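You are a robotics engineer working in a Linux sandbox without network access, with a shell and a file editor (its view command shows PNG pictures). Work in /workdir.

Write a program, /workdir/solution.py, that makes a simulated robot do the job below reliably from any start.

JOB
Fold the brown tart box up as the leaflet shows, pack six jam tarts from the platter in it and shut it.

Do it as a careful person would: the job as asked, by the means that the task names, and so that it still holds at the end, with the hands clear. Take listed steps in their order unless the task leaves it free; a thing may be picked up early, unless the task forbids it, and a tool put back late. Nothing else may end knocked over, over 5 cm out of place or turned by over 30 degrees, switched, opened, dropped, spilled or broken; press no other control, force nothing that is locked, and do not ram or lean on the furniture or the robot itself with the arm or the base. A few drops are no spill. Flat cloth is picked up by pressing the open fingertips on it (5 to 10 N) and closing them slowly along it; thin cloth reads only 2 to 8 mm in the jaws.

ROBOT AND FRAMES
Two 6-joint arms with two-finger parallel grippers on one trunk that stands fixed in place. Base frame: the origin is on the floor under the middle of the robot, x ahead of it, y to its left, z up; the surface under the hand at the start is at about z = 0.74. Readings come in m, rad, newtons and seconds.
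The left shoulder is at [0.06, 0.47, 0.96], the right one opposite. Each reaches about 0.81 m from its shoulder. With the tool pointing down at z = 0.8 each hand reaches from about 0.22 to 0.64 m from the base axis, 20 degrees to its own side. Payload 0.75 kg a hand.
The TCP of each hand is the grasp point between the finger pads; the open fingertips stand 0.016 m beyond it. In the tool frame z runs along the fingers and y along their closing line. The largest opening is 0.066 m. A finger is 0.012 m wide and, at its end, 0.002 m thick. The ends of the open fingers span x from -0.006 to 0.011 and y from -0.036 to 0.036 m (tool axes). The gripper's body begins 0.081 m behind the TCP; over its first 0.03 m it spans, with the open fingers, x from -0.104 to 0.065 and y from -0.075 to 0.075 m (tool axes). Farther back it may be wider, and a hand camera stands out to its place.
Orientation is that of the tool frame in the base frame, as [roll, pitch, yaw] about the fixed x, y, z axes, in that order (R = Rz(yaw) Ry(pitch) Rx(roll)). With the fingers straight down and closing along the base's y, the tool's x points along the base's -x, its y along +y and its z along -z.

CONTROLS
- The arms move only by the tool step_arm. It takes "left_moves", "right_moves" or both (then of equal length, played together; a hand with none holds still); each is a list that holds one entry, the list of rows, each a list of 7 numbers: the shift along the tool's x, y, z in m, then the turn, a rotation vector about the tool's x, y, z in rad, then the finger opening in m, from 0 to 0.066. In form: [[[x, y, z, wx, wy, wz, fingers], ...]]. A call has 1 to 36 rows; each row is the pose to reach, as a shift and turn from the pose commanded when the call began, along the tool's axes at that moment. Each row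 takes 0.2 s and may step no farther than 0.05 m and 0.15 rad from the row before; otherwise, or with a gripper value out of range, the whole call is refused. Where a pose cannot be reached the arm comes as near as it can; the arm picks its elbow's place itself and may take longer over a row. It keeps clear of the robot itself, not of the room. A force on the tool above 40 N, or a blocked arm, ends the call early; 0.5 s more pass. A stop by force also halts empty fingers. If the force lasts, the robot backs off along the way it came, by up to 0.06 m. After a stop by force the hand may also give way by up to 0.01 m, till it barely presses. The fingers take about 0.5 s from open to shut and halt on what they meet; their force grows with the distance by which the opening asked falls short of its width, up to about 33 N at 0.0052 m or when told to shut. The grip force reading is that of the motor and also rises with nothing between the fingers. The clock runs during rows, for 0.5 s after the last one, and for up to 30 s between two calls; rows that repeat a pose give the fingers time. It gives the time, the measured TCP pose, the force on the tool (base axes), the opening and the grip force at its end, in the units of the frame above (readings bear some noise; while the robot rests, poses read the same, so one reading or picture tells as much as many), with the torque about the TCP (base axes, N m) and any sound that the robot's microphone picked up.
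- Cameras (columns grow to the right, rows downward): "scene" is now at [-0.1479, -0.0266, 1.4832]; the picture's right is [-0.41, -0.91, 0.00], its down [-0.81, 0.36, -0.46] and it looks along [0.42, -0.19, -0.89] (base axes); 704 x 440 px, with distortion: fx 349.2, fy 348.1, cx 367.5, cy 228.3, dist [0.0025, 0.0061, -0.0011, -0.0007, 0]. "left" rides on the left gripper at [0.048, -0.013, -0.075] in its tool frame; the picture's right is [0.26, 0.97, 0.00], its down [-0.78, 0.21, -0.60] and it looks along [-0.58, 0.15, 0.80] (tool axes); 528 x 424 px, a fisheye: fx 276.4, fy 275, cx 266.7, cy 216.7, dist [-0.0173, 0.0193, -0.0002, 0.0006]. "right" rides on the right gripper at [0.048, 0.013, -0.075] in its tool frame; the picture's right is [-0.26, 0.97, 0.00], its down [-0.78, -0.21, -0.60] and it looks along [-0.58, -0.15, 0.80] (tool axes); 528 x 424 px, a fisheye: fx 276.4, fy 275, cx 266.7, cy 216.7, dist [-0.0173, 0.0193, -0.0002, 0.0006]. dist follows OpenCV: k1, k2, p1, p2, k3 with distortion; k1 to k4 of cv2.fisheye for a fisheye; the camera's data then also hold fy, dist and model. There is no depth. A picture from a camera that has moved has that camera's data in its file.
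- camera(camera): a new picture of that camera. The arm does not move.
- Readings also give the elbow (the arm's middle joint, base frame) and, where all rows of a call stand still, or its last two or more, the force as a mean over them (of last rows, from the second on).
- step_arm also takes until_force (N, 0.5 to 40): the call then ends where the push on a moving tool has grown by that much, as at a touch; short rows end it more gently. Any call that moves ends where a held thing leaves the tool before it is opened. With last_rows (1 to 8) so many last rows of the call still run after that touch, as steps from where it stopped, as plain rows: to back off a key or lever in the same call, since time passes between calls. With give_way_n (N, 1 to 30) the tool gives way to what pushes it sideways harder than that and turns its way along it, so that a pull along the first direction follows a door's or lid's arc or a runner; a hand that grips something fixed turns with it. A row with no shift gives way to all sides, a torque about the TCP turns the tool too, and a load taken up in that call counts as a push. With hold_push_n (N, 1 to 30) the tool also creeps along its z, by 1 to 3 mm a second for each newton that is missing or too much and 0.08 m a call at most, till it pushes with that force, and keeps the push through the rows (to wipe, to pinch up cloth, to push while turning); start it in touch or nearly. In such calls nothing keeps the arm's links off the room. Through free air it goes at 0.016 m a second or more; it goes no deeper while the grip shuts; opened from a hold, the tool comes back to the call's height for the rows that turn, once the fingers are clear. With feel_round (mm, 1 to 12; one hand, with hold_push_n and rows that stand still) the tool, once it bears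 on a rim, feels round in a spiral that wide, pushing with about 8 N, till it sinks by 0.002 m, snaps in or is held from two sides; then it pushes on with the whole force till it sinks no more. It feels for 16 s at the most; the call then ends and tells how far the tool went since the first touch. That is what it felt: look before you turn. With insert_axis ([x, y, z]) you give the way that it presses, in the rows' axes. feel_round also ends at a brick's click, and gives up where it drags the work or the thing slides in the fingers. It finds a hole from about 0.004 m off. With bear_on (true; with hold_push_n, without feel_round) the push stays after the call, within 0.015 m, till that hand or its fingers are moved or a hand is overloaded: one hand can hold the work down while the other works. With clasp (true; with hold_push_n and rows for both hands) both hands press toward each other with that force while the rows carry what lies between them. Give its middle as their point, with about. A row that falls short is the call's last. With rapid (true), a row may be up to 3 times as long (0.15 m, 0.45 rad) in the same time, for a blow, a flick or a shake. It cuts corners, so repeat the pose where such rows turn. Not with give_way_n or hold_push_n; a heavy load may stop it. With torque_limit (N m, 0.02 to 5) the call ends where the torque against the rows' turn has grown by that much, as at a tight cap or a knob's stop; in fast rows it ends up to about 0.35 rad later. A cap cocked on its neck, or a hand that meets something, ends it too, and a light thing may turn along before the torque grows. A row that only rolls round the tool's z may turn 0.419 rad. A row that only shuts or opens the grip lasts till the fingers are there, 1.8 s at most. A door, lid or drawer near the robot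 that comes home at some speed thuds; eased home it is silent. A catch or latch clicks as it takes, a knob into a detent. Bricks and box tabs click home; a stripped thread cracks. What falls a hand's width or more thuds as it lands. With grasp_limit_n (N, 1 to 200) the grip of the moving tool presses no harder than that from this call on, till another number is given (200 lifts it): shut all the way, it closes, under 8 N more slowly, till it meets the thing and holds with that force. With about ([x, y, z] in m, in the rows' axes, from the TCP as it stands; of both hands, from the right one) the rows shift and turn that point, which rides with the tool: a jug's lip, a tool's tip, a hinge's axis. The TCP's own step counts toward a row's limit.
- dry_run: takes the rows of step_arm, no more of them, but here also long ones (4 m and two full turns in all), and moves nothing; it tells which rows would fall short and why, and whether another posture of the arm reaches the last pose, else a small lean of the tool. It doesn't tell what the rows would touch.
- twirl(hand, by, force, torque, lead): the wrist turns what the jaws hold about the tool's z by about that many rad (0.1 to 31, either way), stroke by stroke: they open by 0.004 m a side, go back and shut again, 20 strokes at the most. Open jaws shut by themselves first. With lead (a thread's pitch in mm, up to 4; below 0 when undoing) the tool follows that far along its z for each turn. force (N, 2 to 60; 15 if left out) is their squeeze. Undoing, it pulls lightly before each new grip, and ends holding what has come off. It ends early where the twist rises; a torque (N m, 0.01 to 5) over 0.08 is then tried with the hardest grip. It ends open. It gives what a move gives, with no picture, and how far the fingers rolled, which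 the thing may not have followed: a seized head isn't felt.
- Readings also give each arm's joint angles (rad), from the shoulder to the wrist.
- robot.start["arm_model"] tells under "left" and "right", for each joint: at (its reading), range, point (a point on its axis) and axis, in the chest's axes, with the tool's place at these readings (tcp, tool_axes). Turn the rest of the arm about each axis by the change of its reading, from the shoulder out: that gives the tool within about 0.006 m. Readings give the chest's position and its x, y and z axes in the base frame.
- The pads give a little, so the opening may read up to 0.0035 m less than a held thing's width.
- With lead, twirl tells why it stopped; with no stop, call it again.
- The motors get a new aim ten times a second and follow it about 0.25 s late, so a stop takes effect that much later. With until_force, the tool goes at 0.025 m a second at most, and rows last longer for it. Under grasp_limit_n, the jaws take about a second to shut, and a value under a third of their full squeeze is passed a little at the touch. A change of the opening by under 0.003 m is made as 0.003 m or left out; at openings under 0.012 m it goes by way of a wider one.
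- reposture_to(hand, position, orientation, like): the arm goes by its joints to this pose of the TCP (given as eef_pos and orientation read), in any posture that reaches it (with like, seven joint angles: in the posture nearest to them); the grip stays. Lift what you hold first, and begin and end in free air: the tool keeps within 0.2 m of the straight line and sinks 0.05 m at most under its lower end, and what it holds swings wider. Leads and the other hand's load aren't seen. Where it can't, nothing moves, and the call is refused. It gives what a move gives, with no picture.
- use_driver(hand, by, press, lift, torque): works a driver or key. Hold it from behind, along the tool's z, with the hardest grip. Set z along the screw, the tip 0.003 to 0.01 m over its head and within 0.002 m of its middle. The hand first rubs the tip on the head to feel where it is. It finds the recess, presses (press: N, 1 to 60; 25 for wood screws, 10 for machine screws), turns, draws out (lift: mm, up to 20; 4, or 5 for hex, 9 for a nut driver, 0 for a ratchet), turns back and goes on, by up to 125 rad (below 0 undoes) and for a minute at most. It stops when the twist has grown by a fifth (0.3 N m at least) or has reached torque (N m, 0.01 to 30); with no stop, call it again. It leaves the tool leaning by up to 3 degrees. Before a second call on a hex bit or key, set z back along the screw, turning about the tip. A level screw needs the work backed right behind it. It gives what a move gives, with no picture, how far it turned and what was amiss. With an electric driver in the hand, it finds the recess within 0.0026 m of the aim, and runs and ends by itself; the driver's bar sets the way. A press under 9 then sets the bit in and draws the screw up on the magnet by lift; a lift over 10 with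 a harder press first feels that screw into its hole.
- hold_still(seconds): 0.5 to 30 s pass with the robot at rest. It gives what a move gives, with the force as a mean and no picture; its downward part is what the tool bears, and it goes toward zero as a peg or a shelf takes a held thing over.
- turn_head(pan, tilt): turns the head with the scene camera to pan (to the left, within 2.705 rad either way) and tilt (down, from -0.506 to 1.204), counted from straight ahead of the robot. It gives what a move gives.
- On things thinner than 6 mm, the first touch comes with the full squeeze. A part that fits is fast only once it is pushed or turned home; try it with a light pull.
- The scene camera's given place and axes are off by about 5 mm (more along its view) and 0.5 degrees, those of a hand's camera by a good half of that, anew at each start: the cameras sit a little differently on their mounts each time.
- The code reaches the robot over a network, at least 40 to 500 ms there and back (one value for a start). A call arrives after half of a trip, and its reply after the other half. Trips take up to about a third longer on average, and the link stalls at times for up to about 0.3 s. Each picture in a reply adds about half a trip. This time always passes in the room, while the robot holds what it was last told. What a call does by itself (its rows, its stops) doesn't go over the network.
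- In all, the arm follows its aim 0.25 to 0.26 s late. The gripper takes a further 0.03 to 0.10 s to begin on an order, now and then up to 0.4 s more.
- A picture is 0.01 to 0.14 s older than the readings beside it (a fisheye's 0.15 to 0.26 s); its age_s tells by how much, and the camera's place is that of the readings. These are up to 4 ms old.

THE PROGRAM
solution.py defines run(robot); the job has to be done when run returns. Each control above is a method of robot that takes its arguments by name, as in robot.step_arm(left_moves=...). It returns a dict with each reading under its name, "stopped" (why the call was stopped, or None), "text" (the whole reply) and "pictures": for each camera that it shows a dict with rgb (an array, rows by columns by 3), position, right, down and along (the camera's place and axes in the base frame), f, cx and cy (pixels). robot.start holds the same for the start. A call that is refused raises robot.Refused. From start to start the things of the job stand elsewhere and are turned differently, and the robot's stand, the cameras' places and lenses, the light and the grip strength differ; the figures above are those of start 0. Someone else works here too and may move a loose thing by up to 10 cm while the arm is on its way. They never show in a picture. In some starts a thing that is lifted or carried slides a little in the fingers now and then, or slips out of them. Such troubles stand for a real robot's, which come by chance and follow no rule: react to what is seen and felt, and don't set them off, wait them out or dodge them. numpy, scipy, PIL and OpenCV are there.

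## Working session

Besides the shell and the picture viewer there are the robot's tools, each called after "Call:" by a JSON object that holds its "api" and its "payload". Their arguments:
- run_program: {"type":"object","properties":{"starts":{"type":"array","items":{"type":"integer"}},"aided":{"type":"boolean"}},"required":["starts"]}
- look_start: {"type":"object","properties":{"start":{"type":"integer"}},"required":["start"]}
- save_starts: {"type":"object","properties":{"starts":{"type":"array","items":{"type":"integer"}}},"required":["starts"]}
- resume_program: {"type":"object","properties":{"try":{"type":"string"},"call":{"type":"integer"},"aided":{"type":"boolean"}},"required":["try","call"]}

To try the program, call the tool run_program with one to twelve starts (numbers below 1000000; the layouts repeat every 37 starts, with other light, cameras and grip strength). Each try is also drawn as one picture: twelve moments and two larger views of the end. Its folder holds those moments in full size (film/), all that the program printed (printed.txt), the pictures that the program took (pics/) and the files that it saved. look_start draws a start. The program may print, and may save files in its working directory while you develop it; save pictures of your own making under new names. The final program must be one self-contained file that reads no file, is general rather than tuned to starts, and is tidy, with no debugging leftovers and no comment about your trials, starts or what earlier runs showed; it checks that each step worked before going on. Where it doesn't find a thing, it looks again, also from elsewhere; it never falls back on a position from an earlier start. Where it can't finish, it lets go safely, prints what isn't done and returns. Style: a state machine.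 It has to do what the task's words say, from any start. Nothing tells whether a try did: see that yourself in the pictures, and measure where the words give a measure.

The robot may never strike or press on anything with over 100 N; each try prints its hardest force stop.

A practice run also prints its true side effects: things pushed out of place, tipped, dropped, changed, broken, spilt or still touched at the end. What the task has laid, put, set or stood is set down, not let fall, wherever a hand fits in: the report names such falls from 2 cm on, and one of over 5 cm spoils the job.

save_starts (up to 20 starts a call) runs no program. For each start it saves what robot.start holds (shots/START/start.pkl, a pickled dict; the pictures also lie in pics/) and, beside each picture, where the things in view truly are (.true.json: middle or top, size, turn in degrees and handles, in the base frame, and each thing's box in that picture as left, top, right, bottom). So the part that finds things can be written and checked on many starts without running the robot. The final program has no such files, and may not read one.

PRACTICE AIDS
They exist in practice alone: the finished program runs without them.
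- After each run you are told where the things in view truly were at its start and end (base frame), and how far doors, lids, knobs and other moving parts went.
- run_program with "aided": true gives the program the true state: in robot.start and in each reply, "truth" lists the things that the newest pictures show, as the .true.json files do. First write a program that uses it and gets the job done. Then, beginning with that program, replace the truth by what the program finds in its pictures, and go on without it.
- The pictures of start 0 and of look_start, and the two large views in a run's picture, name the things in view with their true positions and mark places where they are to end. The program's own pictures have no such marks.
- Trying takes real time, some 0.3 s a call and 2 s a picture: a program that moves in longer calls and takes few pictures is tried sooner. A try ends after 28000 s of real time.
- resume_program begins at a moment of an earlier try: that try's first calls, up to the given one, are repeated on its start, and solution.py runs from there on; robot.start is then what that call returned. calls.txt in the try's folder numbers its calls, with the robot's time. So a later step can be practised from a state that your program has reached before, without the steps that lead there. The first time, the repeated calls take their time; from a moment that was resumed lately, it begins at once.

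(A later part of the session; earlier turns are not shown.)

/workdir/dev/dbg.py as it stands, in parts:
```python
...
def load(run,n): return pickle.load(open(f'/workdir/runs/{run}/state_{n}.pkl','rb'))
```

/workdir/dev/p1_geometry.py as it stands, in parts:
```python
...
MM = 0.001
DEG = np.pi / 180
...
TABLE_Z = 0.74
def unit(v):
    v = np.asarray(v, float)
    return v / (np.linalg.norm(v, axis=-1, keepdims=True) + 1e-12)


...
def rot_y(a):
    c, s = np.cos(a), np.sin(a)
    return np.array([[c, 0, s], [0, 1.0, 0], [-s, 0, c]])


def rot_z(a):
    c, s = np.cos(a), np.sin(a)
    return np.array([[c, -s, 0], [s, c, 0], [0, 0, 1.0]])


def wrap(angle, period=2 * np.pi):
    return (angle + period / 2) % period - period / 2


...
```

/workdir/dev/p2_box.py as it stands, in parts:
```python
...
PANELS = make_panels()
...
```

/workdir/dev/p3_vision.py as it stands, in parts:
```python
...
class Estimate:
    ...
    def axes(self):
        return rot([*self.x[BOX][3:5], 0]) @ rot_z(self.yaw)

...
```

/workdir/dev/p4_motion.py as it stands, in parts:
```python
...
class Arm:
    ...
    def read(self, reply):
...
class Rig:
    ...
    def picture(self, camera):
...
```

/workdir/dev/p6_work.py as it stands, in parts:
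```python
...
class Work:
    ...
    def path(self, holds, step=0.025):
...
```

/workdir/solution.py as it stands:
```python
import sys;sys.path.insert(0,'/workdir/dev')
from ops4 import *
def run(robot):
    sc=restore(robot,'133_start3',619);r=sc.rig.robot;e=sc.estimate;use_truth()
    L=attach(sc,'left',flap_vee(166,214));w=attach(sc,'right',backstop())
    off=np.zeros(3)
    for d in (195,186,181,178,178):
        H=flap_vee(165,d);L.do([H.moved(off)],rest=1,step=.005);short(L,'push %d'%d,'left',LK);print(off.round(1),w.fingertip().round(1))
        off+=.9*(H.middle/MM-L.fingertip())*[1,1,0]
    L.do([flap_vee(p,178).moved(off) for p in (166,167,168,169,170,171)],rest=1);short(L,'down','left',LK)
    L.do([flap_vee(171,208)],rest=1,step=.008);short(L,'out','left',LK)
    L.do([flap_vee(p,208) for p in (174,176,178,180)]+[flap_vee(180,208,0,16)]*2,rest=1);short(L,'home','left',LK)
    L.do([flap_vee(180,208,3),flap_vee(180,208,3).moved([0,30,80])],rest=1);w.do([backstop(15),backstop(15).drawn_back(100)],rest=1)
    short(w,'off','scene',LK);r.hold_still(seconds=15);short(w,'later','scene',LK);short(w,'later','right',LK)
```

View /tmp/m.png

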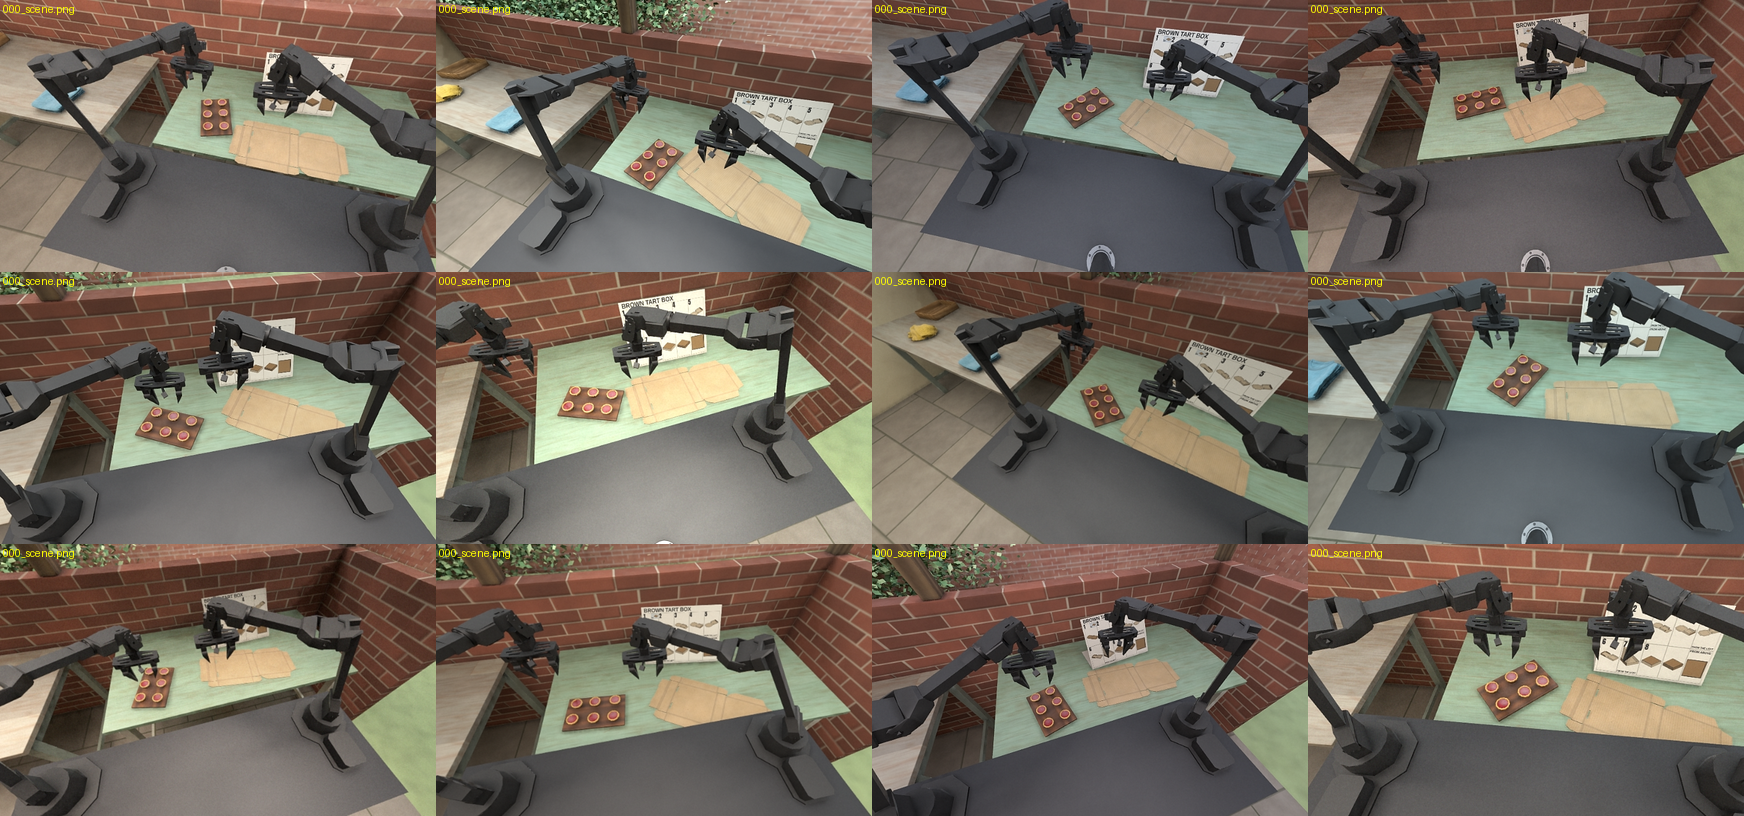

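```bash
mkdir -p /workdir/src; cd /workdir/src; cp ../dev/p1_geometry.py a_geometry.py; cp ../dev/p2_box.py b_box.py
cat > c_pictures.py <<'E'
# ---------------------------------------------------------------- pictures

def ramp(value, zero, one):
    return np.clip((value - zero) / (one - zero), 0, 1).astype(np.float32)


def read_map(layer, pixels):
    """A layer's values at pixels; zero outside the picture."""
    flat = np.clip(pixels.reshape(-1, 2), -9, 9999).astype(np.float32)
    flat = np.pad(flat, ((0, -len(flat) % 512 + 512), (0, 0))).reshape(-1, 512, 2)
    values = cv2.remap(layer, flat, None, cv2.INTER_LINEAR)
    return values.ravel()[:pixels.size // 2].reshape(pixels.shape[:-1])


def morph(layer, operation, size):
    return cv2.morphologyEx(layer.astype(np.float32), operation, np.ones((size, size), np.uint8))


class Picture:
    """One picture with its lens, and maps of what its colours stand for."""

    def __init__(self, camera, data, joints=None, tool=None):
        self.camera, self.joints = camera, joints
        self.focal = np.array([data["f"], data["fy"]])
        self.centre = np.array([data["cx"], data["cy"]])
        self.dist = np.asarray(data["dist"], float)
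        self.fisheye = data["model"] == "fisheye"
        self.eye = np.asarray(data["position"], float)
        u, _, vt = np.linalg.svd(np.column_stack([data["right"], data["down"], data["along"]]))
        self.axes = u @ vt
        if tool is None:
            self.mount = (self.eye, self.axes)
        else:
            self.mount = (tool[1].T @ (self.eye - tool[0]), tool[1].T @ self.axes)
        smooth = cv2.GaussianBlur(np.asarray(data["rgb"], np.float32), (0, 0), 0.7) + 6
        self.light = np.log(smooth[..., :2].mean(2))
        self.chroma = np.log(smooth[..., [0, 2]] / smooth[..., 1:2])

    def sort_colours(self, palette):
        """`warm` runs from the table's colour (0) to the card's (1); `blue` runs across that."""
        table, card = palette
        step = card - table
        self.warm = ((self.chroma - table) @ step / (step @ step)).astype(np.float32)
        self.blue = ((self.chroma - table) @ [-step[1], step[0]] / (step @ step)).astype(np.float32)
        warm, blue = cv2.medianBlur(self.warm, 3), cv2.medianBlur(self.blue, 3)
        self.shade = self.light - np.percentile(self.light, 85)
        robot = (self.shade < -1.9) | ((self.shade < -0.7) & (warm < 0.62) & (blue > 0.3))
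        self.clear = 1 - morph(morph(robot, cv2.MORPH_OPEN, 4), cv2.MORPH_DILATE, 4)
        self.card = ramp(self.warm, 0.1, 0.9) * ramp(blue, 0.45, 0.2) * ramp(warm, 1.75, 1.45)
        self.table = ramp(warm, 0.55, 0.3) * ramp(abs(blue), 0.4, 0.22)

    def project(self, points):
        c = (np.asarray(points, float) - self.eye) @ self.axes
        d = self.dist
        if self.fisheye:
            r = np.hypot(c[..., 0], c[..., 1]) + 1e-12
            angle = np.minimum(np.arctan2(r, c[..., 2]), 1.6)
            a2 = angle ** 2
            xy = c[..., :2] * (angle * (1 + a2 * (d[0] + a2 * (d[1] + a2 * (d[2] + a2 * d[3])))) / r)[..., None]
        else:
            x, y = np.moveaxis(np.clip(c[..., :2] / np.maximum(c[..., 2:], 1e-3), -2, 2), -1, 0)
            r2 = x * x + y * y
            k = 1 + r2 * (d[0] + r2 * (d[1] + r2 * d[4]))
            xy = np.stack([x * k + 2 * d[2] * x * y + d[3] * (r2 + 2 * x * x),
                           y * k + d[2] * (r2 + 2 * y * y) + 2 * d[3] * x * y], -1)
        return xy * self.focal + self.centre

    def rays(self, pixels):
        if not len(pixels):
            return np.zeros((0, 3))
        matrix = np.array([[self.focal[0], 0, self.centre[0]], [0, self.focal[1], self.centre[1]], [0, 0, 1]])
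        undistort = cv2.fisheye.undistortPoints if self.fisheye else cv2.undistortPoints
        flat = undistort(np.asarray(pixels, float).reshape(-1, 1, 2), matrix, self.dist).reshape(-1, 2)
        return unit(np.c_[flat, np.ones(len(flat))] @ self.axes.T)

    def colours_at(self, points):
        """The chroma at those of some points that are in the picture and not dark."""
        pixels = self.project(points).reshape(-1, 2)
        pixels = pixels[read_map(self.light, pixels) > np.percentile(self.light, 85) - 0.6]
        return np.column_stack([read_map(np.ascontiguousarray(self.chroma[..., k]), pixels) for k in (0, 1)])


class Plan:
    """A grid of points on a level plane, for maps of a picture as seen from straight above."""

    def __init__(self, low, high, step, z):
        self.step = step
        xs, ys = (np.arange(a, b, step) for a, b in zip(low, high))
        self.points = np.stack([*np.meshgrid(xs, ys, indexing="ij"), np.full((len(xs), len(ys)), z)], -1)

    def view(self, picture, layer):
        return read_map(layer, picture.project(self.points))

    def match(self, evidence, outlines, yaws, border=0.02):
        """Where a flat shape has most evidence inside and least around it: score, place and turn."""
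        size = int((max(np.linalg.norm(outline, axis=1).max() for outline in outlines) + border) / self.step) + 2
        best = (-np.inf, None, None)
        for yaw in yaws:
            shape = np.zeros((2 * size + 1, 2 * size + 1), np.uint8)
            for outline in outlines:
                corners = (outline @ rot_z(yaw)[:2, :2].T / self.step + size)[:, ::-1]
                cv2.fillPoly(shape, [np.round(corners * 8).astype(np.int32)], 1, shift=3)
            around = morph(shape, cv2.MORPH_DILATE, 2 * int(border / self.step) + 1) - shape
            pattern = (shape / shape.sum() - around / around.sum()).astype(np.float32) / 2
            score = cv2.filter2D(evidence.astype(np.float32), -1, pattern, borderType=cv2.BORDER_CONSTANT)
            index = np.unravel_index(score.argmax(), score.shape)
            if score[index] > best[0]:
                best = (float(score[index]), self.points[index][:2], yaw)
        return best
E
cat > d_things.py <<'E'
# ---------------------------------------------------------------- finding things

BENCH = ((-0.05, -1.0), (1.0, 0.75))
PLATTER_HALF = np.array([0.085, 0.135])
PLATTER_HEIGHT, TART_HEIGHT, TART_RADIUS = 0.010, 0.021, 0.025
LEAFLET_SIZE, LEAFLET_LEAN = (0.42, 0.297), 18 * DEG


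def bench_palette(picture):
    """The table's and the card's chroma, from a view of the whole bench."""
    colours = picture.colours_at(Plan((0.2, -0.65), (0.65, 0.4), 0.006, TABLE_Z).points)
    table = np.median(colours[colours[:, 0] < np.percentile(colours[:, 0], 25) + 0.08], axis=0)
    warmer = colours[(colours[:, 0] > table[0] + 0.15) & (colours[:, 1] < table[1] - 0.02)]
    return table, np.median(warmer, axis=0) if len(warmer) > 50 else table + [0.28, -0.09]


def find_blank(picture):
    """How well the flat blank is seen, its place and its turn."""
    plan = Plan(*BENCH, 0.004, TABLE_Z)
    evidence = plan.view(picture, (picture.card - picture.table) * picture.clear)
    return plan.match(evidence, [panel.outline for panel in PANELS.values()], np.arange(-180, 180, 3) * DEG)


def find_platter(picture):
    """How well the platter is seen, its place and its turn."""
    plan = Plan(*BENCH, 0.004, TABLE_Z + PLATTER_HEIGHT)
    wood = ramp(picture.warm, 0.5, 0.9) * np.maximum(1 - picture.card, ramp(picture.shade, -0.25, -0.5))
    evidence = plan.view(picture, (wood - picture.table) * picture.clear)
    return plan.match(evidence, [PLATTER_HALF * [[1, 1], [1, -1], [-1, -1], [-1, 1]]], np.arange(-90, 90, 3) * DEG)


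def find_tarts(picture, low, high, base):
    """Places of the tarts that stand at a height within a region, the plainest first: jam in a ring of crust."""
    plan = Plan(low, high, 0.001 if picture.fisheye else 0.002, base + TART_HEIGHT)
    clear = plan.view(picture, picture.clear)
    blue = np.clip(plan.view(picture, picture.blue), -0.7, 0.8)
    ticks = np.arange(-int(TART_RADIUS / plan.step), int(TART_RADIUS / plan.step) + 1) * plan.step
    radius, bearing = np.hypot(ticks, ticks[:, None]), np.arctan2(ticks, ticks[:, None])
    jam, crust = (radius > 0.010) & (radius < 0.017), (radius > 0.0195) & (radius < 0.024)

    def mean(layer, part):
        return cv2.filter2D(layer, -1, (part / part.sum()).astype(np.float32), borderType=cv2.BORDER_CONSTANT)

    sectors = [abs(wrap(bearing - k * np.pi / 4)) < np.pi / 6 for k in range(8)]
    contrast = np.sort([(mean(blue, jam & part) - mean(blue, crust & part)) * (mean(clear, (jam | crust) & part) > 0.9)
                        for part in sectors], axis=0)
    score = contrast[1:6].mean(0) * (mean(plan.view(picture, picture.warm), jam | crust) > 0.9)
    found = []
    while score.max() > 0.22 and len(found) < 12:
        spot = plan.points[np.unravel_index(score.argmax(), score.shape)]
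        apart = np.linalg.norm(plan.points - spot, axis=-1)
        weight = np.maximum(score - 0.6 * score.max(), 0) * (apart < 0.008)
        found.append((score.max(), np.r_[np.average(plan.points[..., :2], (0, 1), weight), base]))
        score[apart < 0.036] = 0
    return [spot for strength, spot in found if strength > 0.35 * found[0][0]]


def leaflet_axes(yaw):
    """Toward its back, along its foot and up its face."""
    return rot_z(yaw) @ rot_y(LEAFLET_LEAN)


def find_leaflet(picture):
    """How well the leaflet is seen, the middle of its foot and its turn."""
    paper = ramp(picture.blue, 0.1, 0.25) * ramp(picture.warm, 1.1, 0.85) * ramp(picture.shade, -0.6, -0.4)
    paper = morph(morph(paper, cv2.MORPH_OPEN, 3), cv2.MORPH_CLOSE, 13)
    evidence = ((2 * paper - 1) * picture.clear).astype(np.float32)
    (width, height), t = LEAFLET_SIZE, np.linspace(0.05, 0.95, 10)

    def frame(inset):
        left, right, bottom, top = inset - width / 2, width / 2 - inset, inset, height - inset
        return np.array([(0, left + (right - left) * s, z) for s in t for z in (bottom, top)]
                        + [(0, y, bottom + (top - bottom) * s) for s in t for y in (left, right)])

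    best = (0, np.array([0.62, -0.2]), 0)
    for reach, turn, count, inset in ((0.5, 45, 41, 0.025), (0.04, 8, 11, 0.014), (0.012, 3, 9, 0.008)):
        ticks = np.linspace(-reach, reach, count)
        feet = np.array([(*best[1] + (dx, dy), TABLE_Z) for dx in ticks[abs(ticks) < 0.3] for dy in ticks])
        options = []
        for yaw in best[2] + np.linspace(-turn, turn, min(count, 19)) * DEG:
            inner, outer = (read_map(evidence, picture.project(feet[:, None] + frame(d) @ leaflet_axes(yaw).T)).mean(1)
                            for d in (inset, -inset))
            k = (inner - outer).argmax()
            options.append(((inner[k] - outer[k]) / 2, feet[k, :2], yaw))
        best = max(options, key=lambda option: option[0])
    return best
E
cat > ../build.py <<'E'
import glob,sys
parts=sorted(glob.glob('/workdir/src/?_*.py'))
open(sys.argv[1] if len(sys.argv)>1 else '/workdir/solution.py','w').write('\n\n'.join(open(p).read().rstrip('\n')+'\n' for p in parts))
E
mkdir -p ../t; cat > ../t/things.py <<'E'
import os,sys,pickle,json,time
os.system('python /workdir/build.py /workdir/t/sol.py');sys.path.insert(0,'/workdir/t')
from sol import *
np.set_printoptions(precision=3,suppress=True,linewidth=200)
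ims=[];L={}
for i in range(37):
    d=pickle.load(open(f'/workdir/shots/{i}/start.pkl','rb'))['pictures']['scene'];T=json.load(open(f'/workdir/shots/{i}/pics/000_scene.true.json'))
    T=T if isinstance(T,list) else T['things'];t0=time.time()
    p=Picture('scene',d);pal=bench_palette(p);p.sort_colours(pal)
    b=find_blank(p);pl=find_platter(p);ts=find_tarts(p,*BENCH,.75);lf=find_leaflet(p)
    tb=[t for t in T if t['name']=='brown tart box'][0];tp=[t for t in T if t['name']=='platter'];tt=np.array([t['centre'][:2] for t in T if t['name']=='jam tart'])
    err=[np.linalg.norm(tt-t[:2],axis=1).min()/MM for t in ts]
    print(i,'blank %.2f %.0f %.0f'%(b[0],np.linalg.norm(b[1]-tb['centre'][:2])/MM,wrap(b[2]/DEG-tb['yaw']+180,360)),'plat %.2f'%pl[0],'%.0f %.0f'%(np.linalg.norm(pl[1]-tp[0]['centre'][:2])/MM,wrap(pl[2]/DEG-tp[0]['yaw'],180)) if tp else '-','tarts',len(tt),np.round(err).astype(int),'leaf %.2f'%lf[0],lf[1],round(lf[2]/DEG),'%.1fs'%(time.time()-t0))
    L[i]=dict(box=(tb['centre'][:2],wrap(tb['yaw']-180,360)*DEG),platter=pl[1:],tarts=ts,leaflet=lf[1:])
    im=np.array(d['rgb']).copy();w,h=LEAFLET_SIZE
    c=p.project(np.r_[lf[1],TABLE_Z]+np.array([(0,-w/2,0),(0,w/2,0),(0,w/2,h),(0,-w/2,h)])@leaflet_axes(lf[2]).T)
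    cv2.polylines(im,[c.astype(np.int32)],True,(0,0,255),1)
    for t in ts: cv2.circle(im,tuple(p.project(t+[0,0,.021]).astype(int)),2,(0,255,255),-1)
    m=c.mean(0).astype(int);im=cv2.copyMakeBorder(im,200,200,200,200,0)[m[1]+200-100:m[1]+200+100,m[0]+200-120:m[0]+200+120];ims.append(im)
ims+=[ims[0]*0]*3
cv2.imwrite('/tmp/m.png',np.vstack([np.hstack(ims[k:k+8]) for k in range(0,40,8)])[...,::-1]);pickle.dump(L,open('/workdir/t/layouts.pkl','wb'))
E
cd ..; python t/things.py
```

```text
0 blank 0.68 11 0 plat 0.86 14 1 tarts 6 [16 15 17 14 16 15] leaf 0.45 [ 0.52  -0.364] 1 2.8s
1 blank 0.74 6 0 plat 0.77 8 1 tarts 6 [7 7 7 8 8 8] leaf 0.46 [ 0.63  -0.195] 3 2.7s
2 blank 0.85 13 1 plat 0.77 14 1 tarts 6 [15 14 15 16 16 16] leaf 0.40 [ 0.652 -0.327] -17 2.6s
3 blank 0.83 7 -2 plat 0.74 5 0 tarts 6 [4 5 4 5 4 4] leaf 0.61 [ 0.74  -0.266] -1 2.6s
4 blank 0.69 11 1 plat 0.76 2 1 tarts 6 [3 4 5 5 7 9] leaf 0.37 [ 0.656 -0.236] 6 2.5s
5 blank 0.93 4 -1 plat 0.83 8 -1 tarts 6 [6 6 7 6 6 6] leaf 0.54 [ 0.661 -0.156] 9 2.6s
6 blank 0.90 13 -1 plat 0.86 9 0 tarts 6 [7 8 7 8 7 8] leaf 0.47 [ 0.65  -0.247] -3 2.6s
7 blank 0.79 7 0 plat 0.84 - tarts 6 [7 7 8 7 8 7] leaf 0.68 [ 0.684 -0.3  ] -1 2.6s
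8 blank 0.92 13 1 plat 0.81 10 -1 tarts 6 [12 12 12 11 11 12] leaf 0.50 [ 0.634 -0.173] 6 2.7s
9 blank 0.87 4 1 plat 0.82 8 0 tarts 6 [7 6 7 7 7 6] leaf 0.48 [ 0.758 -0.221] 1 2.6s
10 blank 0.82 3 -1 plat 0.82 6 0 tarts 6 [5 6 4 5 5 5] leaf 0.47 [ 0.62  -0.203] 10 2.6s
11 blank 0.73 20 1 plat 0.85 7 -1 tarts 6 [ 9 10  9 10 10 10] leaf 0.43 [ 0.64  -0.316] 3 2.7s
12 blank 0.70 7 1 plat 0.85 13 0 tarts 6 [12 10 11 12 12 12] leaf 0.49 [ 0.579 -0.323] 0 2.6s
13 blank 0.86 7 0 plat 0.87 6 1 tarts 6 [6 5 6 5 5 5] leaf 0.56 [ 0.738 -0.259] -6 2.6s
14 blank 0.72 4 -2 plat 0.86 13 1 tarts 6 [12 12 12 12 12 11] leaf 0.48 [ 0.6   -0.296] -10 2.7s
15 blank 0.87 4 -1 plat 0.86 14 -1 tarts 6 [14 14 12 12 11 12] leaf 0.47 [ 0.6   -0.289] 0 2.7s
16 blank 0.76 0 -1 plat 0.81 10 1 tarts 6 [10 10 11 10 11 10] leaf 0.39 [ 0.62  -0.273] 4 2.7s
17 blank 0.86 9 -2 plat 0.83 6 -2 tarts 6 [ 6  8  6  7  7  8 41 44] leaf 0.64 [ 0.632 -0.184] -13 2.7s
18 blank 0.72 7 1 plat 0.88 4 1 tarts 6 [3 3 3 2 3 2] leaf 0.46 [ 0.631 -0.211] -8 2.5s
19 blank 0.79 8 1 plat 0.85 11 1 tarts 6 [10  9 10 10 11 11] leaf 0.54 [ 0.648 -0.283] 6 2.6s
20 blank 0.79 10 1 plat 0.86 5 0 tarts 6 [8 8 8 7 9 9] leaf 0.61 [ 0.635 -0.117] -12 2.6s
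21 blank 0.68 16 -2 plat 0.85 14 0 tarts 6 [12 13 13 13 12 13] leaf 0.43 [ 0.611 -0.339] 1 2.5s
22 blank 0.90 7 1 plat 0.86 10 -2 tarts 6 [10  9 10  9  9  9] leaf 0.68 [ 0.62  -0.384] -9 2.7s
23 blank 0.81 7 0 plat 0.85 6 -1 tarts 6 [ 7 10  9  9  9  8] leaf 0.58 [ 0.749 -0.203] -4 2.6s
24 blank 0.82 4 2 plat 0.79 1 -1 tarts 6 [4 4 5 5 5 5] leaf 0.43 [ 0.757 -0.354] 2 2.6s
25 blank 0.85 4 0 plat 0.83 8 1 tarts 6 [ 8  9  9 10 10  9] leaf 0.57 [ 0.644 -0.205] -13 2.5s
26 blank 0.74 1 0 plat 0.88 5 0 tarts 6 [   4    4    4    4    4    3 1059   48   48] leaf 0.70 [ 0.748 -0.075] 0 2.9s
27 blank 0.65 8 1 plat 0.84 4 -1 tarts 6 [2 3 1 3 2 0] leaf 0.41 [ 0.648 -0.262] -9 2.6s
28 blank 0.84 16 1 plat 0.81 11 1 tarts 6 [13 13 14 13 13 14] leaf 0.56 [ 0.705 -0.288] 2 2.4s
29 blank 0.78 14 -1 plat 0.84 9 0 tarts 6 [10 11 10 12 10 11 46 40] leaf 0.47 [ 0.64  -0.178] 3 2.6s
30 blank 0.88 12 0 plat 0.85 10 0 tarts 6 [9 8 9 9 9 9] leaf 0.54 [ 0.623 -0.423] 5 2.5s
31 blank 0.77 7 0 plat 0.85 - tarts 6 [7 7 7 7 8 8] leaf 0.44 [ 0.655 -0.114] 2 2.5s
32 blank 0.59 10 1 plat 0.80 10 -1 tarts 6 [8 7 7 9 7 7] leaf 0.50 [ 0.615 -0.26 ] 9 2.7s
33 blank 0.63 7 0 plat 0.86 7 -1 tarts 6 [8 7 6 7 6 7] leaf 0.51 [ 0.492 -0.386] -6 2.7s
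34 blank 0.66 25 0 plat 0.82 9 0 tarts 6 [ 9  9 10  9  8 10] leaf 0.53 [ 0.64  -0.191] 5 2.6s
35 blank 0.76 7 -1 plat 0.76 5 -1 tarts 6 [ 7  7  9  9 11  7] leaf 0.56 [ 0.794 -0.273] 8 2.5s
36 blank 0.86 7 2 plat 0.84 10 0 tarts 6 [ 8  8  8 10  8 11] leaf 0.58 [ 0.681 -0.211] 1 2.6s
```

View /tmp/m.png

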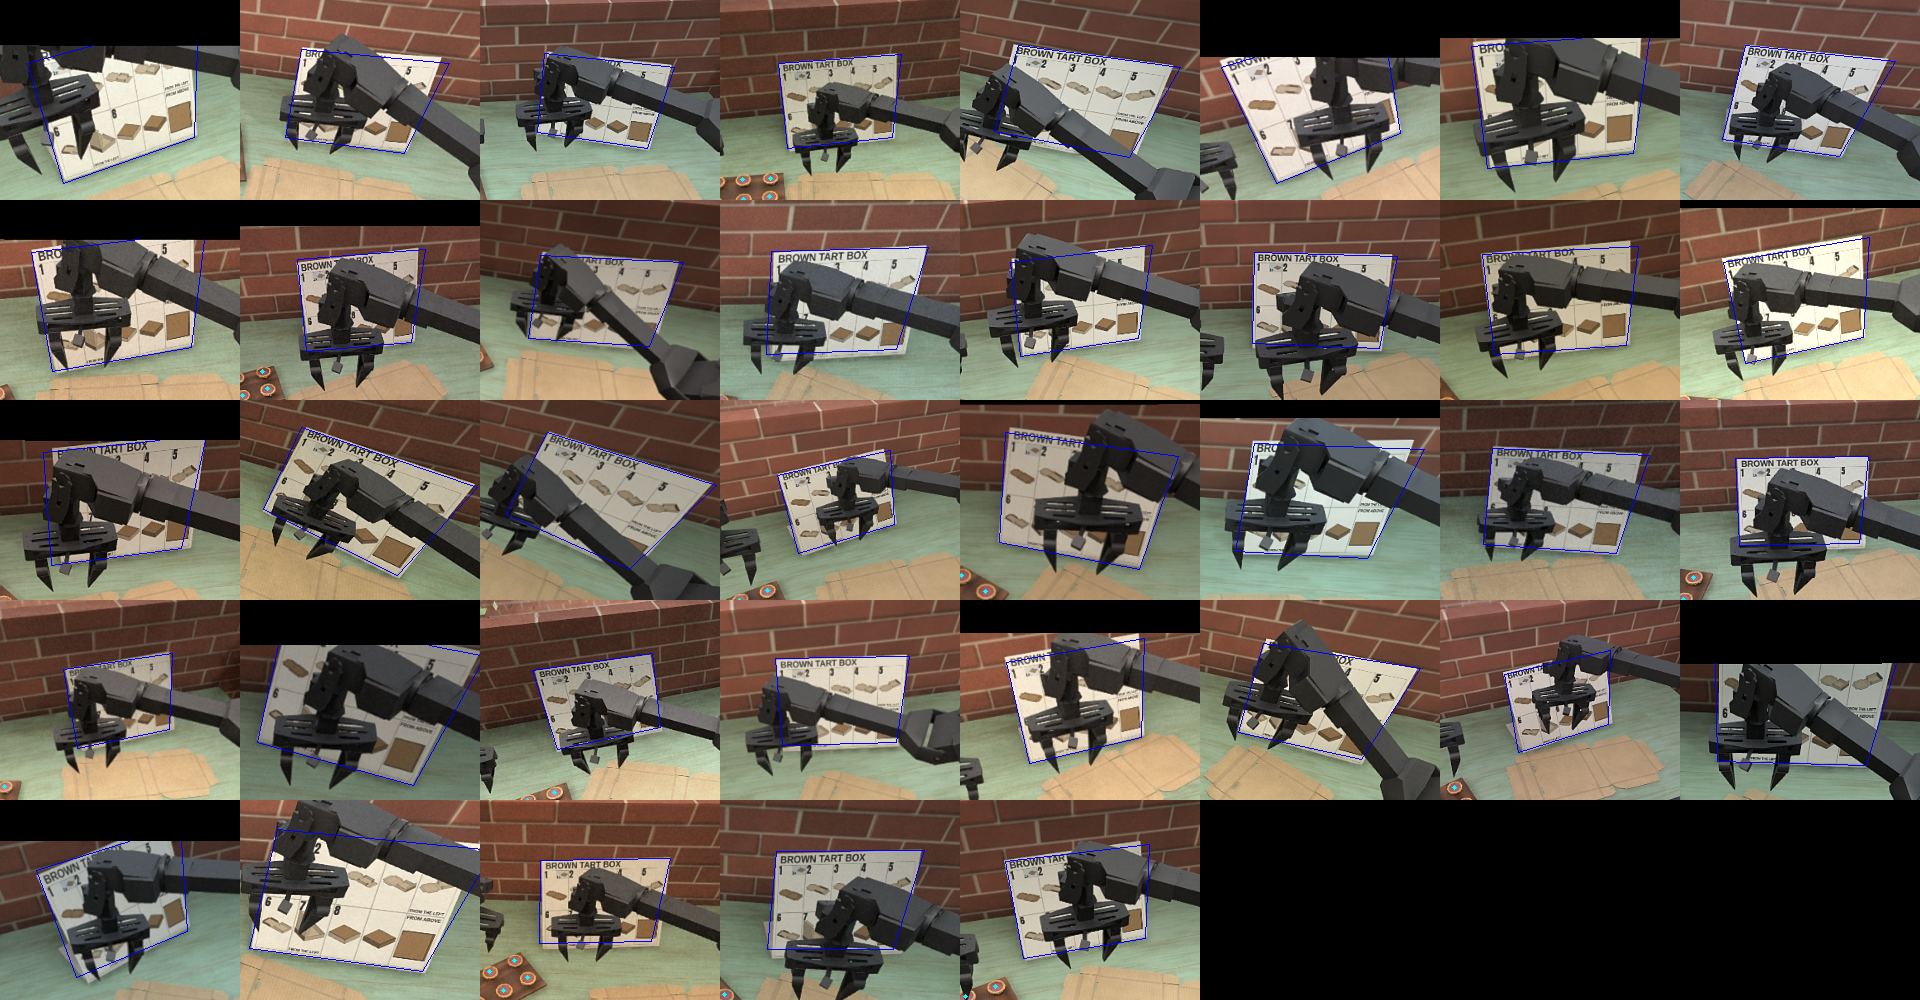

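```bash
cd /workdir; ls; ls -la src dev t | head -100; wc -l src/*.py dev/*.py
```

```text
build.py
dev
pics
runs
shots
solution.py
src
start0
t
dev:
total 192
drwxr-xr-x 3 agent agent  4096 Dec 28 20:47 .
drwxr-xr-x 9 agent agent  4096 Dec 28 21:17 ..
drwxr-xr-x 2 agent agent  4096 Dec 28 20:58 __pycache__
-rw-r--r-- 1 agent agent  1827 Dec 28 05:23 ba.py
-rw-r--r-- 1 agent agent  5852 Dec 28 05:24 ba2.py
-rw-r--r-- 1 agent agent  1443 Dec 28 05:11 base.py
-rw-r--r-- 1 agent agent  1353 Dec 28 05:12 cam.py
-rw-r--r-- 1 agent agent  2680 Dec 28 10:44 dbg.py
-rw-r--r-- 1 agent agent  1311 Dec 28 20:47 dry.py
-rw-r--r-- 1 agent agent  3145 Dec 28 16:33 ex.py
-rw-r--r-- 1 agent agent  1163 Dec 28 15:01 feas.py
-rw-r--r-- 1 agent agent  3389 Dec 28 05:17 fit0.py
-rw-r--r-- 1 agent agent  1551 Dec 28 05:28 kin.py
-rwxr-xr-x 1 agent agent   219 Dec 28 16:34 last.sh
-rw-r--r-- 1 agent agent   837 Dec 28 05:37 lib.py
-rw-r--r-- 1 agent agent   627 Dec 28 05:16 mont.py
-rw-r--r-- 1 agent agent 21142 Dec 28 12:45 ops.py
-rw-r--r-- 1 agent agent 22576 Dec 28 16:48 ops2.py
-rw-r--r-- 1 agent agent  8133 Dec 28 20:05 ops3.py
-rw-r--r-- 1 agent agent  2703 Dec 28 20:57 ops4.py
-rw-r--r-- 1 agent agent  3960 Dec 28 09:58 p1_geometry.py
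-rw-r--r-- 1 agent agent  5473 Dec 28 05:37 p2_box.py
-rw-r--r-- 1 agent agent 16544 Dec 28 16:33 p3_vision.py
-rw-r--r-- 1 agent agent  9076 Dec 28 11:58 p4_motion.py
-rw-r--r-- 1 agent agent  4812 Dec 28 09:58 p5_room.py
-rw-r--r-- 1 agent agent  6502 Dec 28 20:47 p6_work.py
-rw-r--r-- 1 agent agent  1267 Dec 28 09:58 p7_scene.py

src:
total 36
drwxr-xr-x 2 agent agent 4096 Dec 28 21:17 .
drwxr-xr-x 9 agent agent 4096 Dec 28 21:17 ..
-rw-r--r-- 1 agent agent 3960 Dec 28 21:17 a_geometry.py
-rw-r--r-- 1 agent agent 5473 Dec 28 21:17 b_box.py
-rw-r--r-- 1 agent agent 5755 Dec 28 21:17 c_pictures.py
-rw-r--r-- 1 agent agent 4756 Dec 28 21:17 d_things.py

t:
total 52
drwxr-xr-x 2 agent agent  4096 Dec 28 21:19 .
drwxr-xr-x 9 agent agent  4096 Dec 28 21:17 ..
-rw-r--r-- 1 agent agent 19370 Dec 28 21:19 layouts.pkl
-rw-r--r-- 1 agent agent 19948 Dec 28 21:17 sol.py
-rw-r--r-- 1 agent agent  1895 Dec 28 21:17 things.py
   125 src/a_geometry.py
   115 src/b_box.py
   109 src/c_pictures.py
    86 src/d_things.py
    32 dev/ba.py
    83 dev/ba2.py
    29 dev/base.py
    25 dev/cam.py
    40 dev/dbg.py
    26 dev/dry.py
    51 dev/ex.py
    27 dev/feas.py
    55 dev/fit0.py
    26 dev/kin.py
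    13 dev/lib.py
    12 dev/mont.py
   325 dev/ops.py
   345 dev/ops2.py
   112 dev/ops3.py
    41 dev/ops4.py
   125 dev/p1_geometry.py
   115 dev/p2_box.py
   317 dev/p3_vision.py
   206 dev/p4_motion.py
    97 dev/p5_room.py
   146 dev/p6_work.py
    34 dev/p7_scene.py
  2717 total
```

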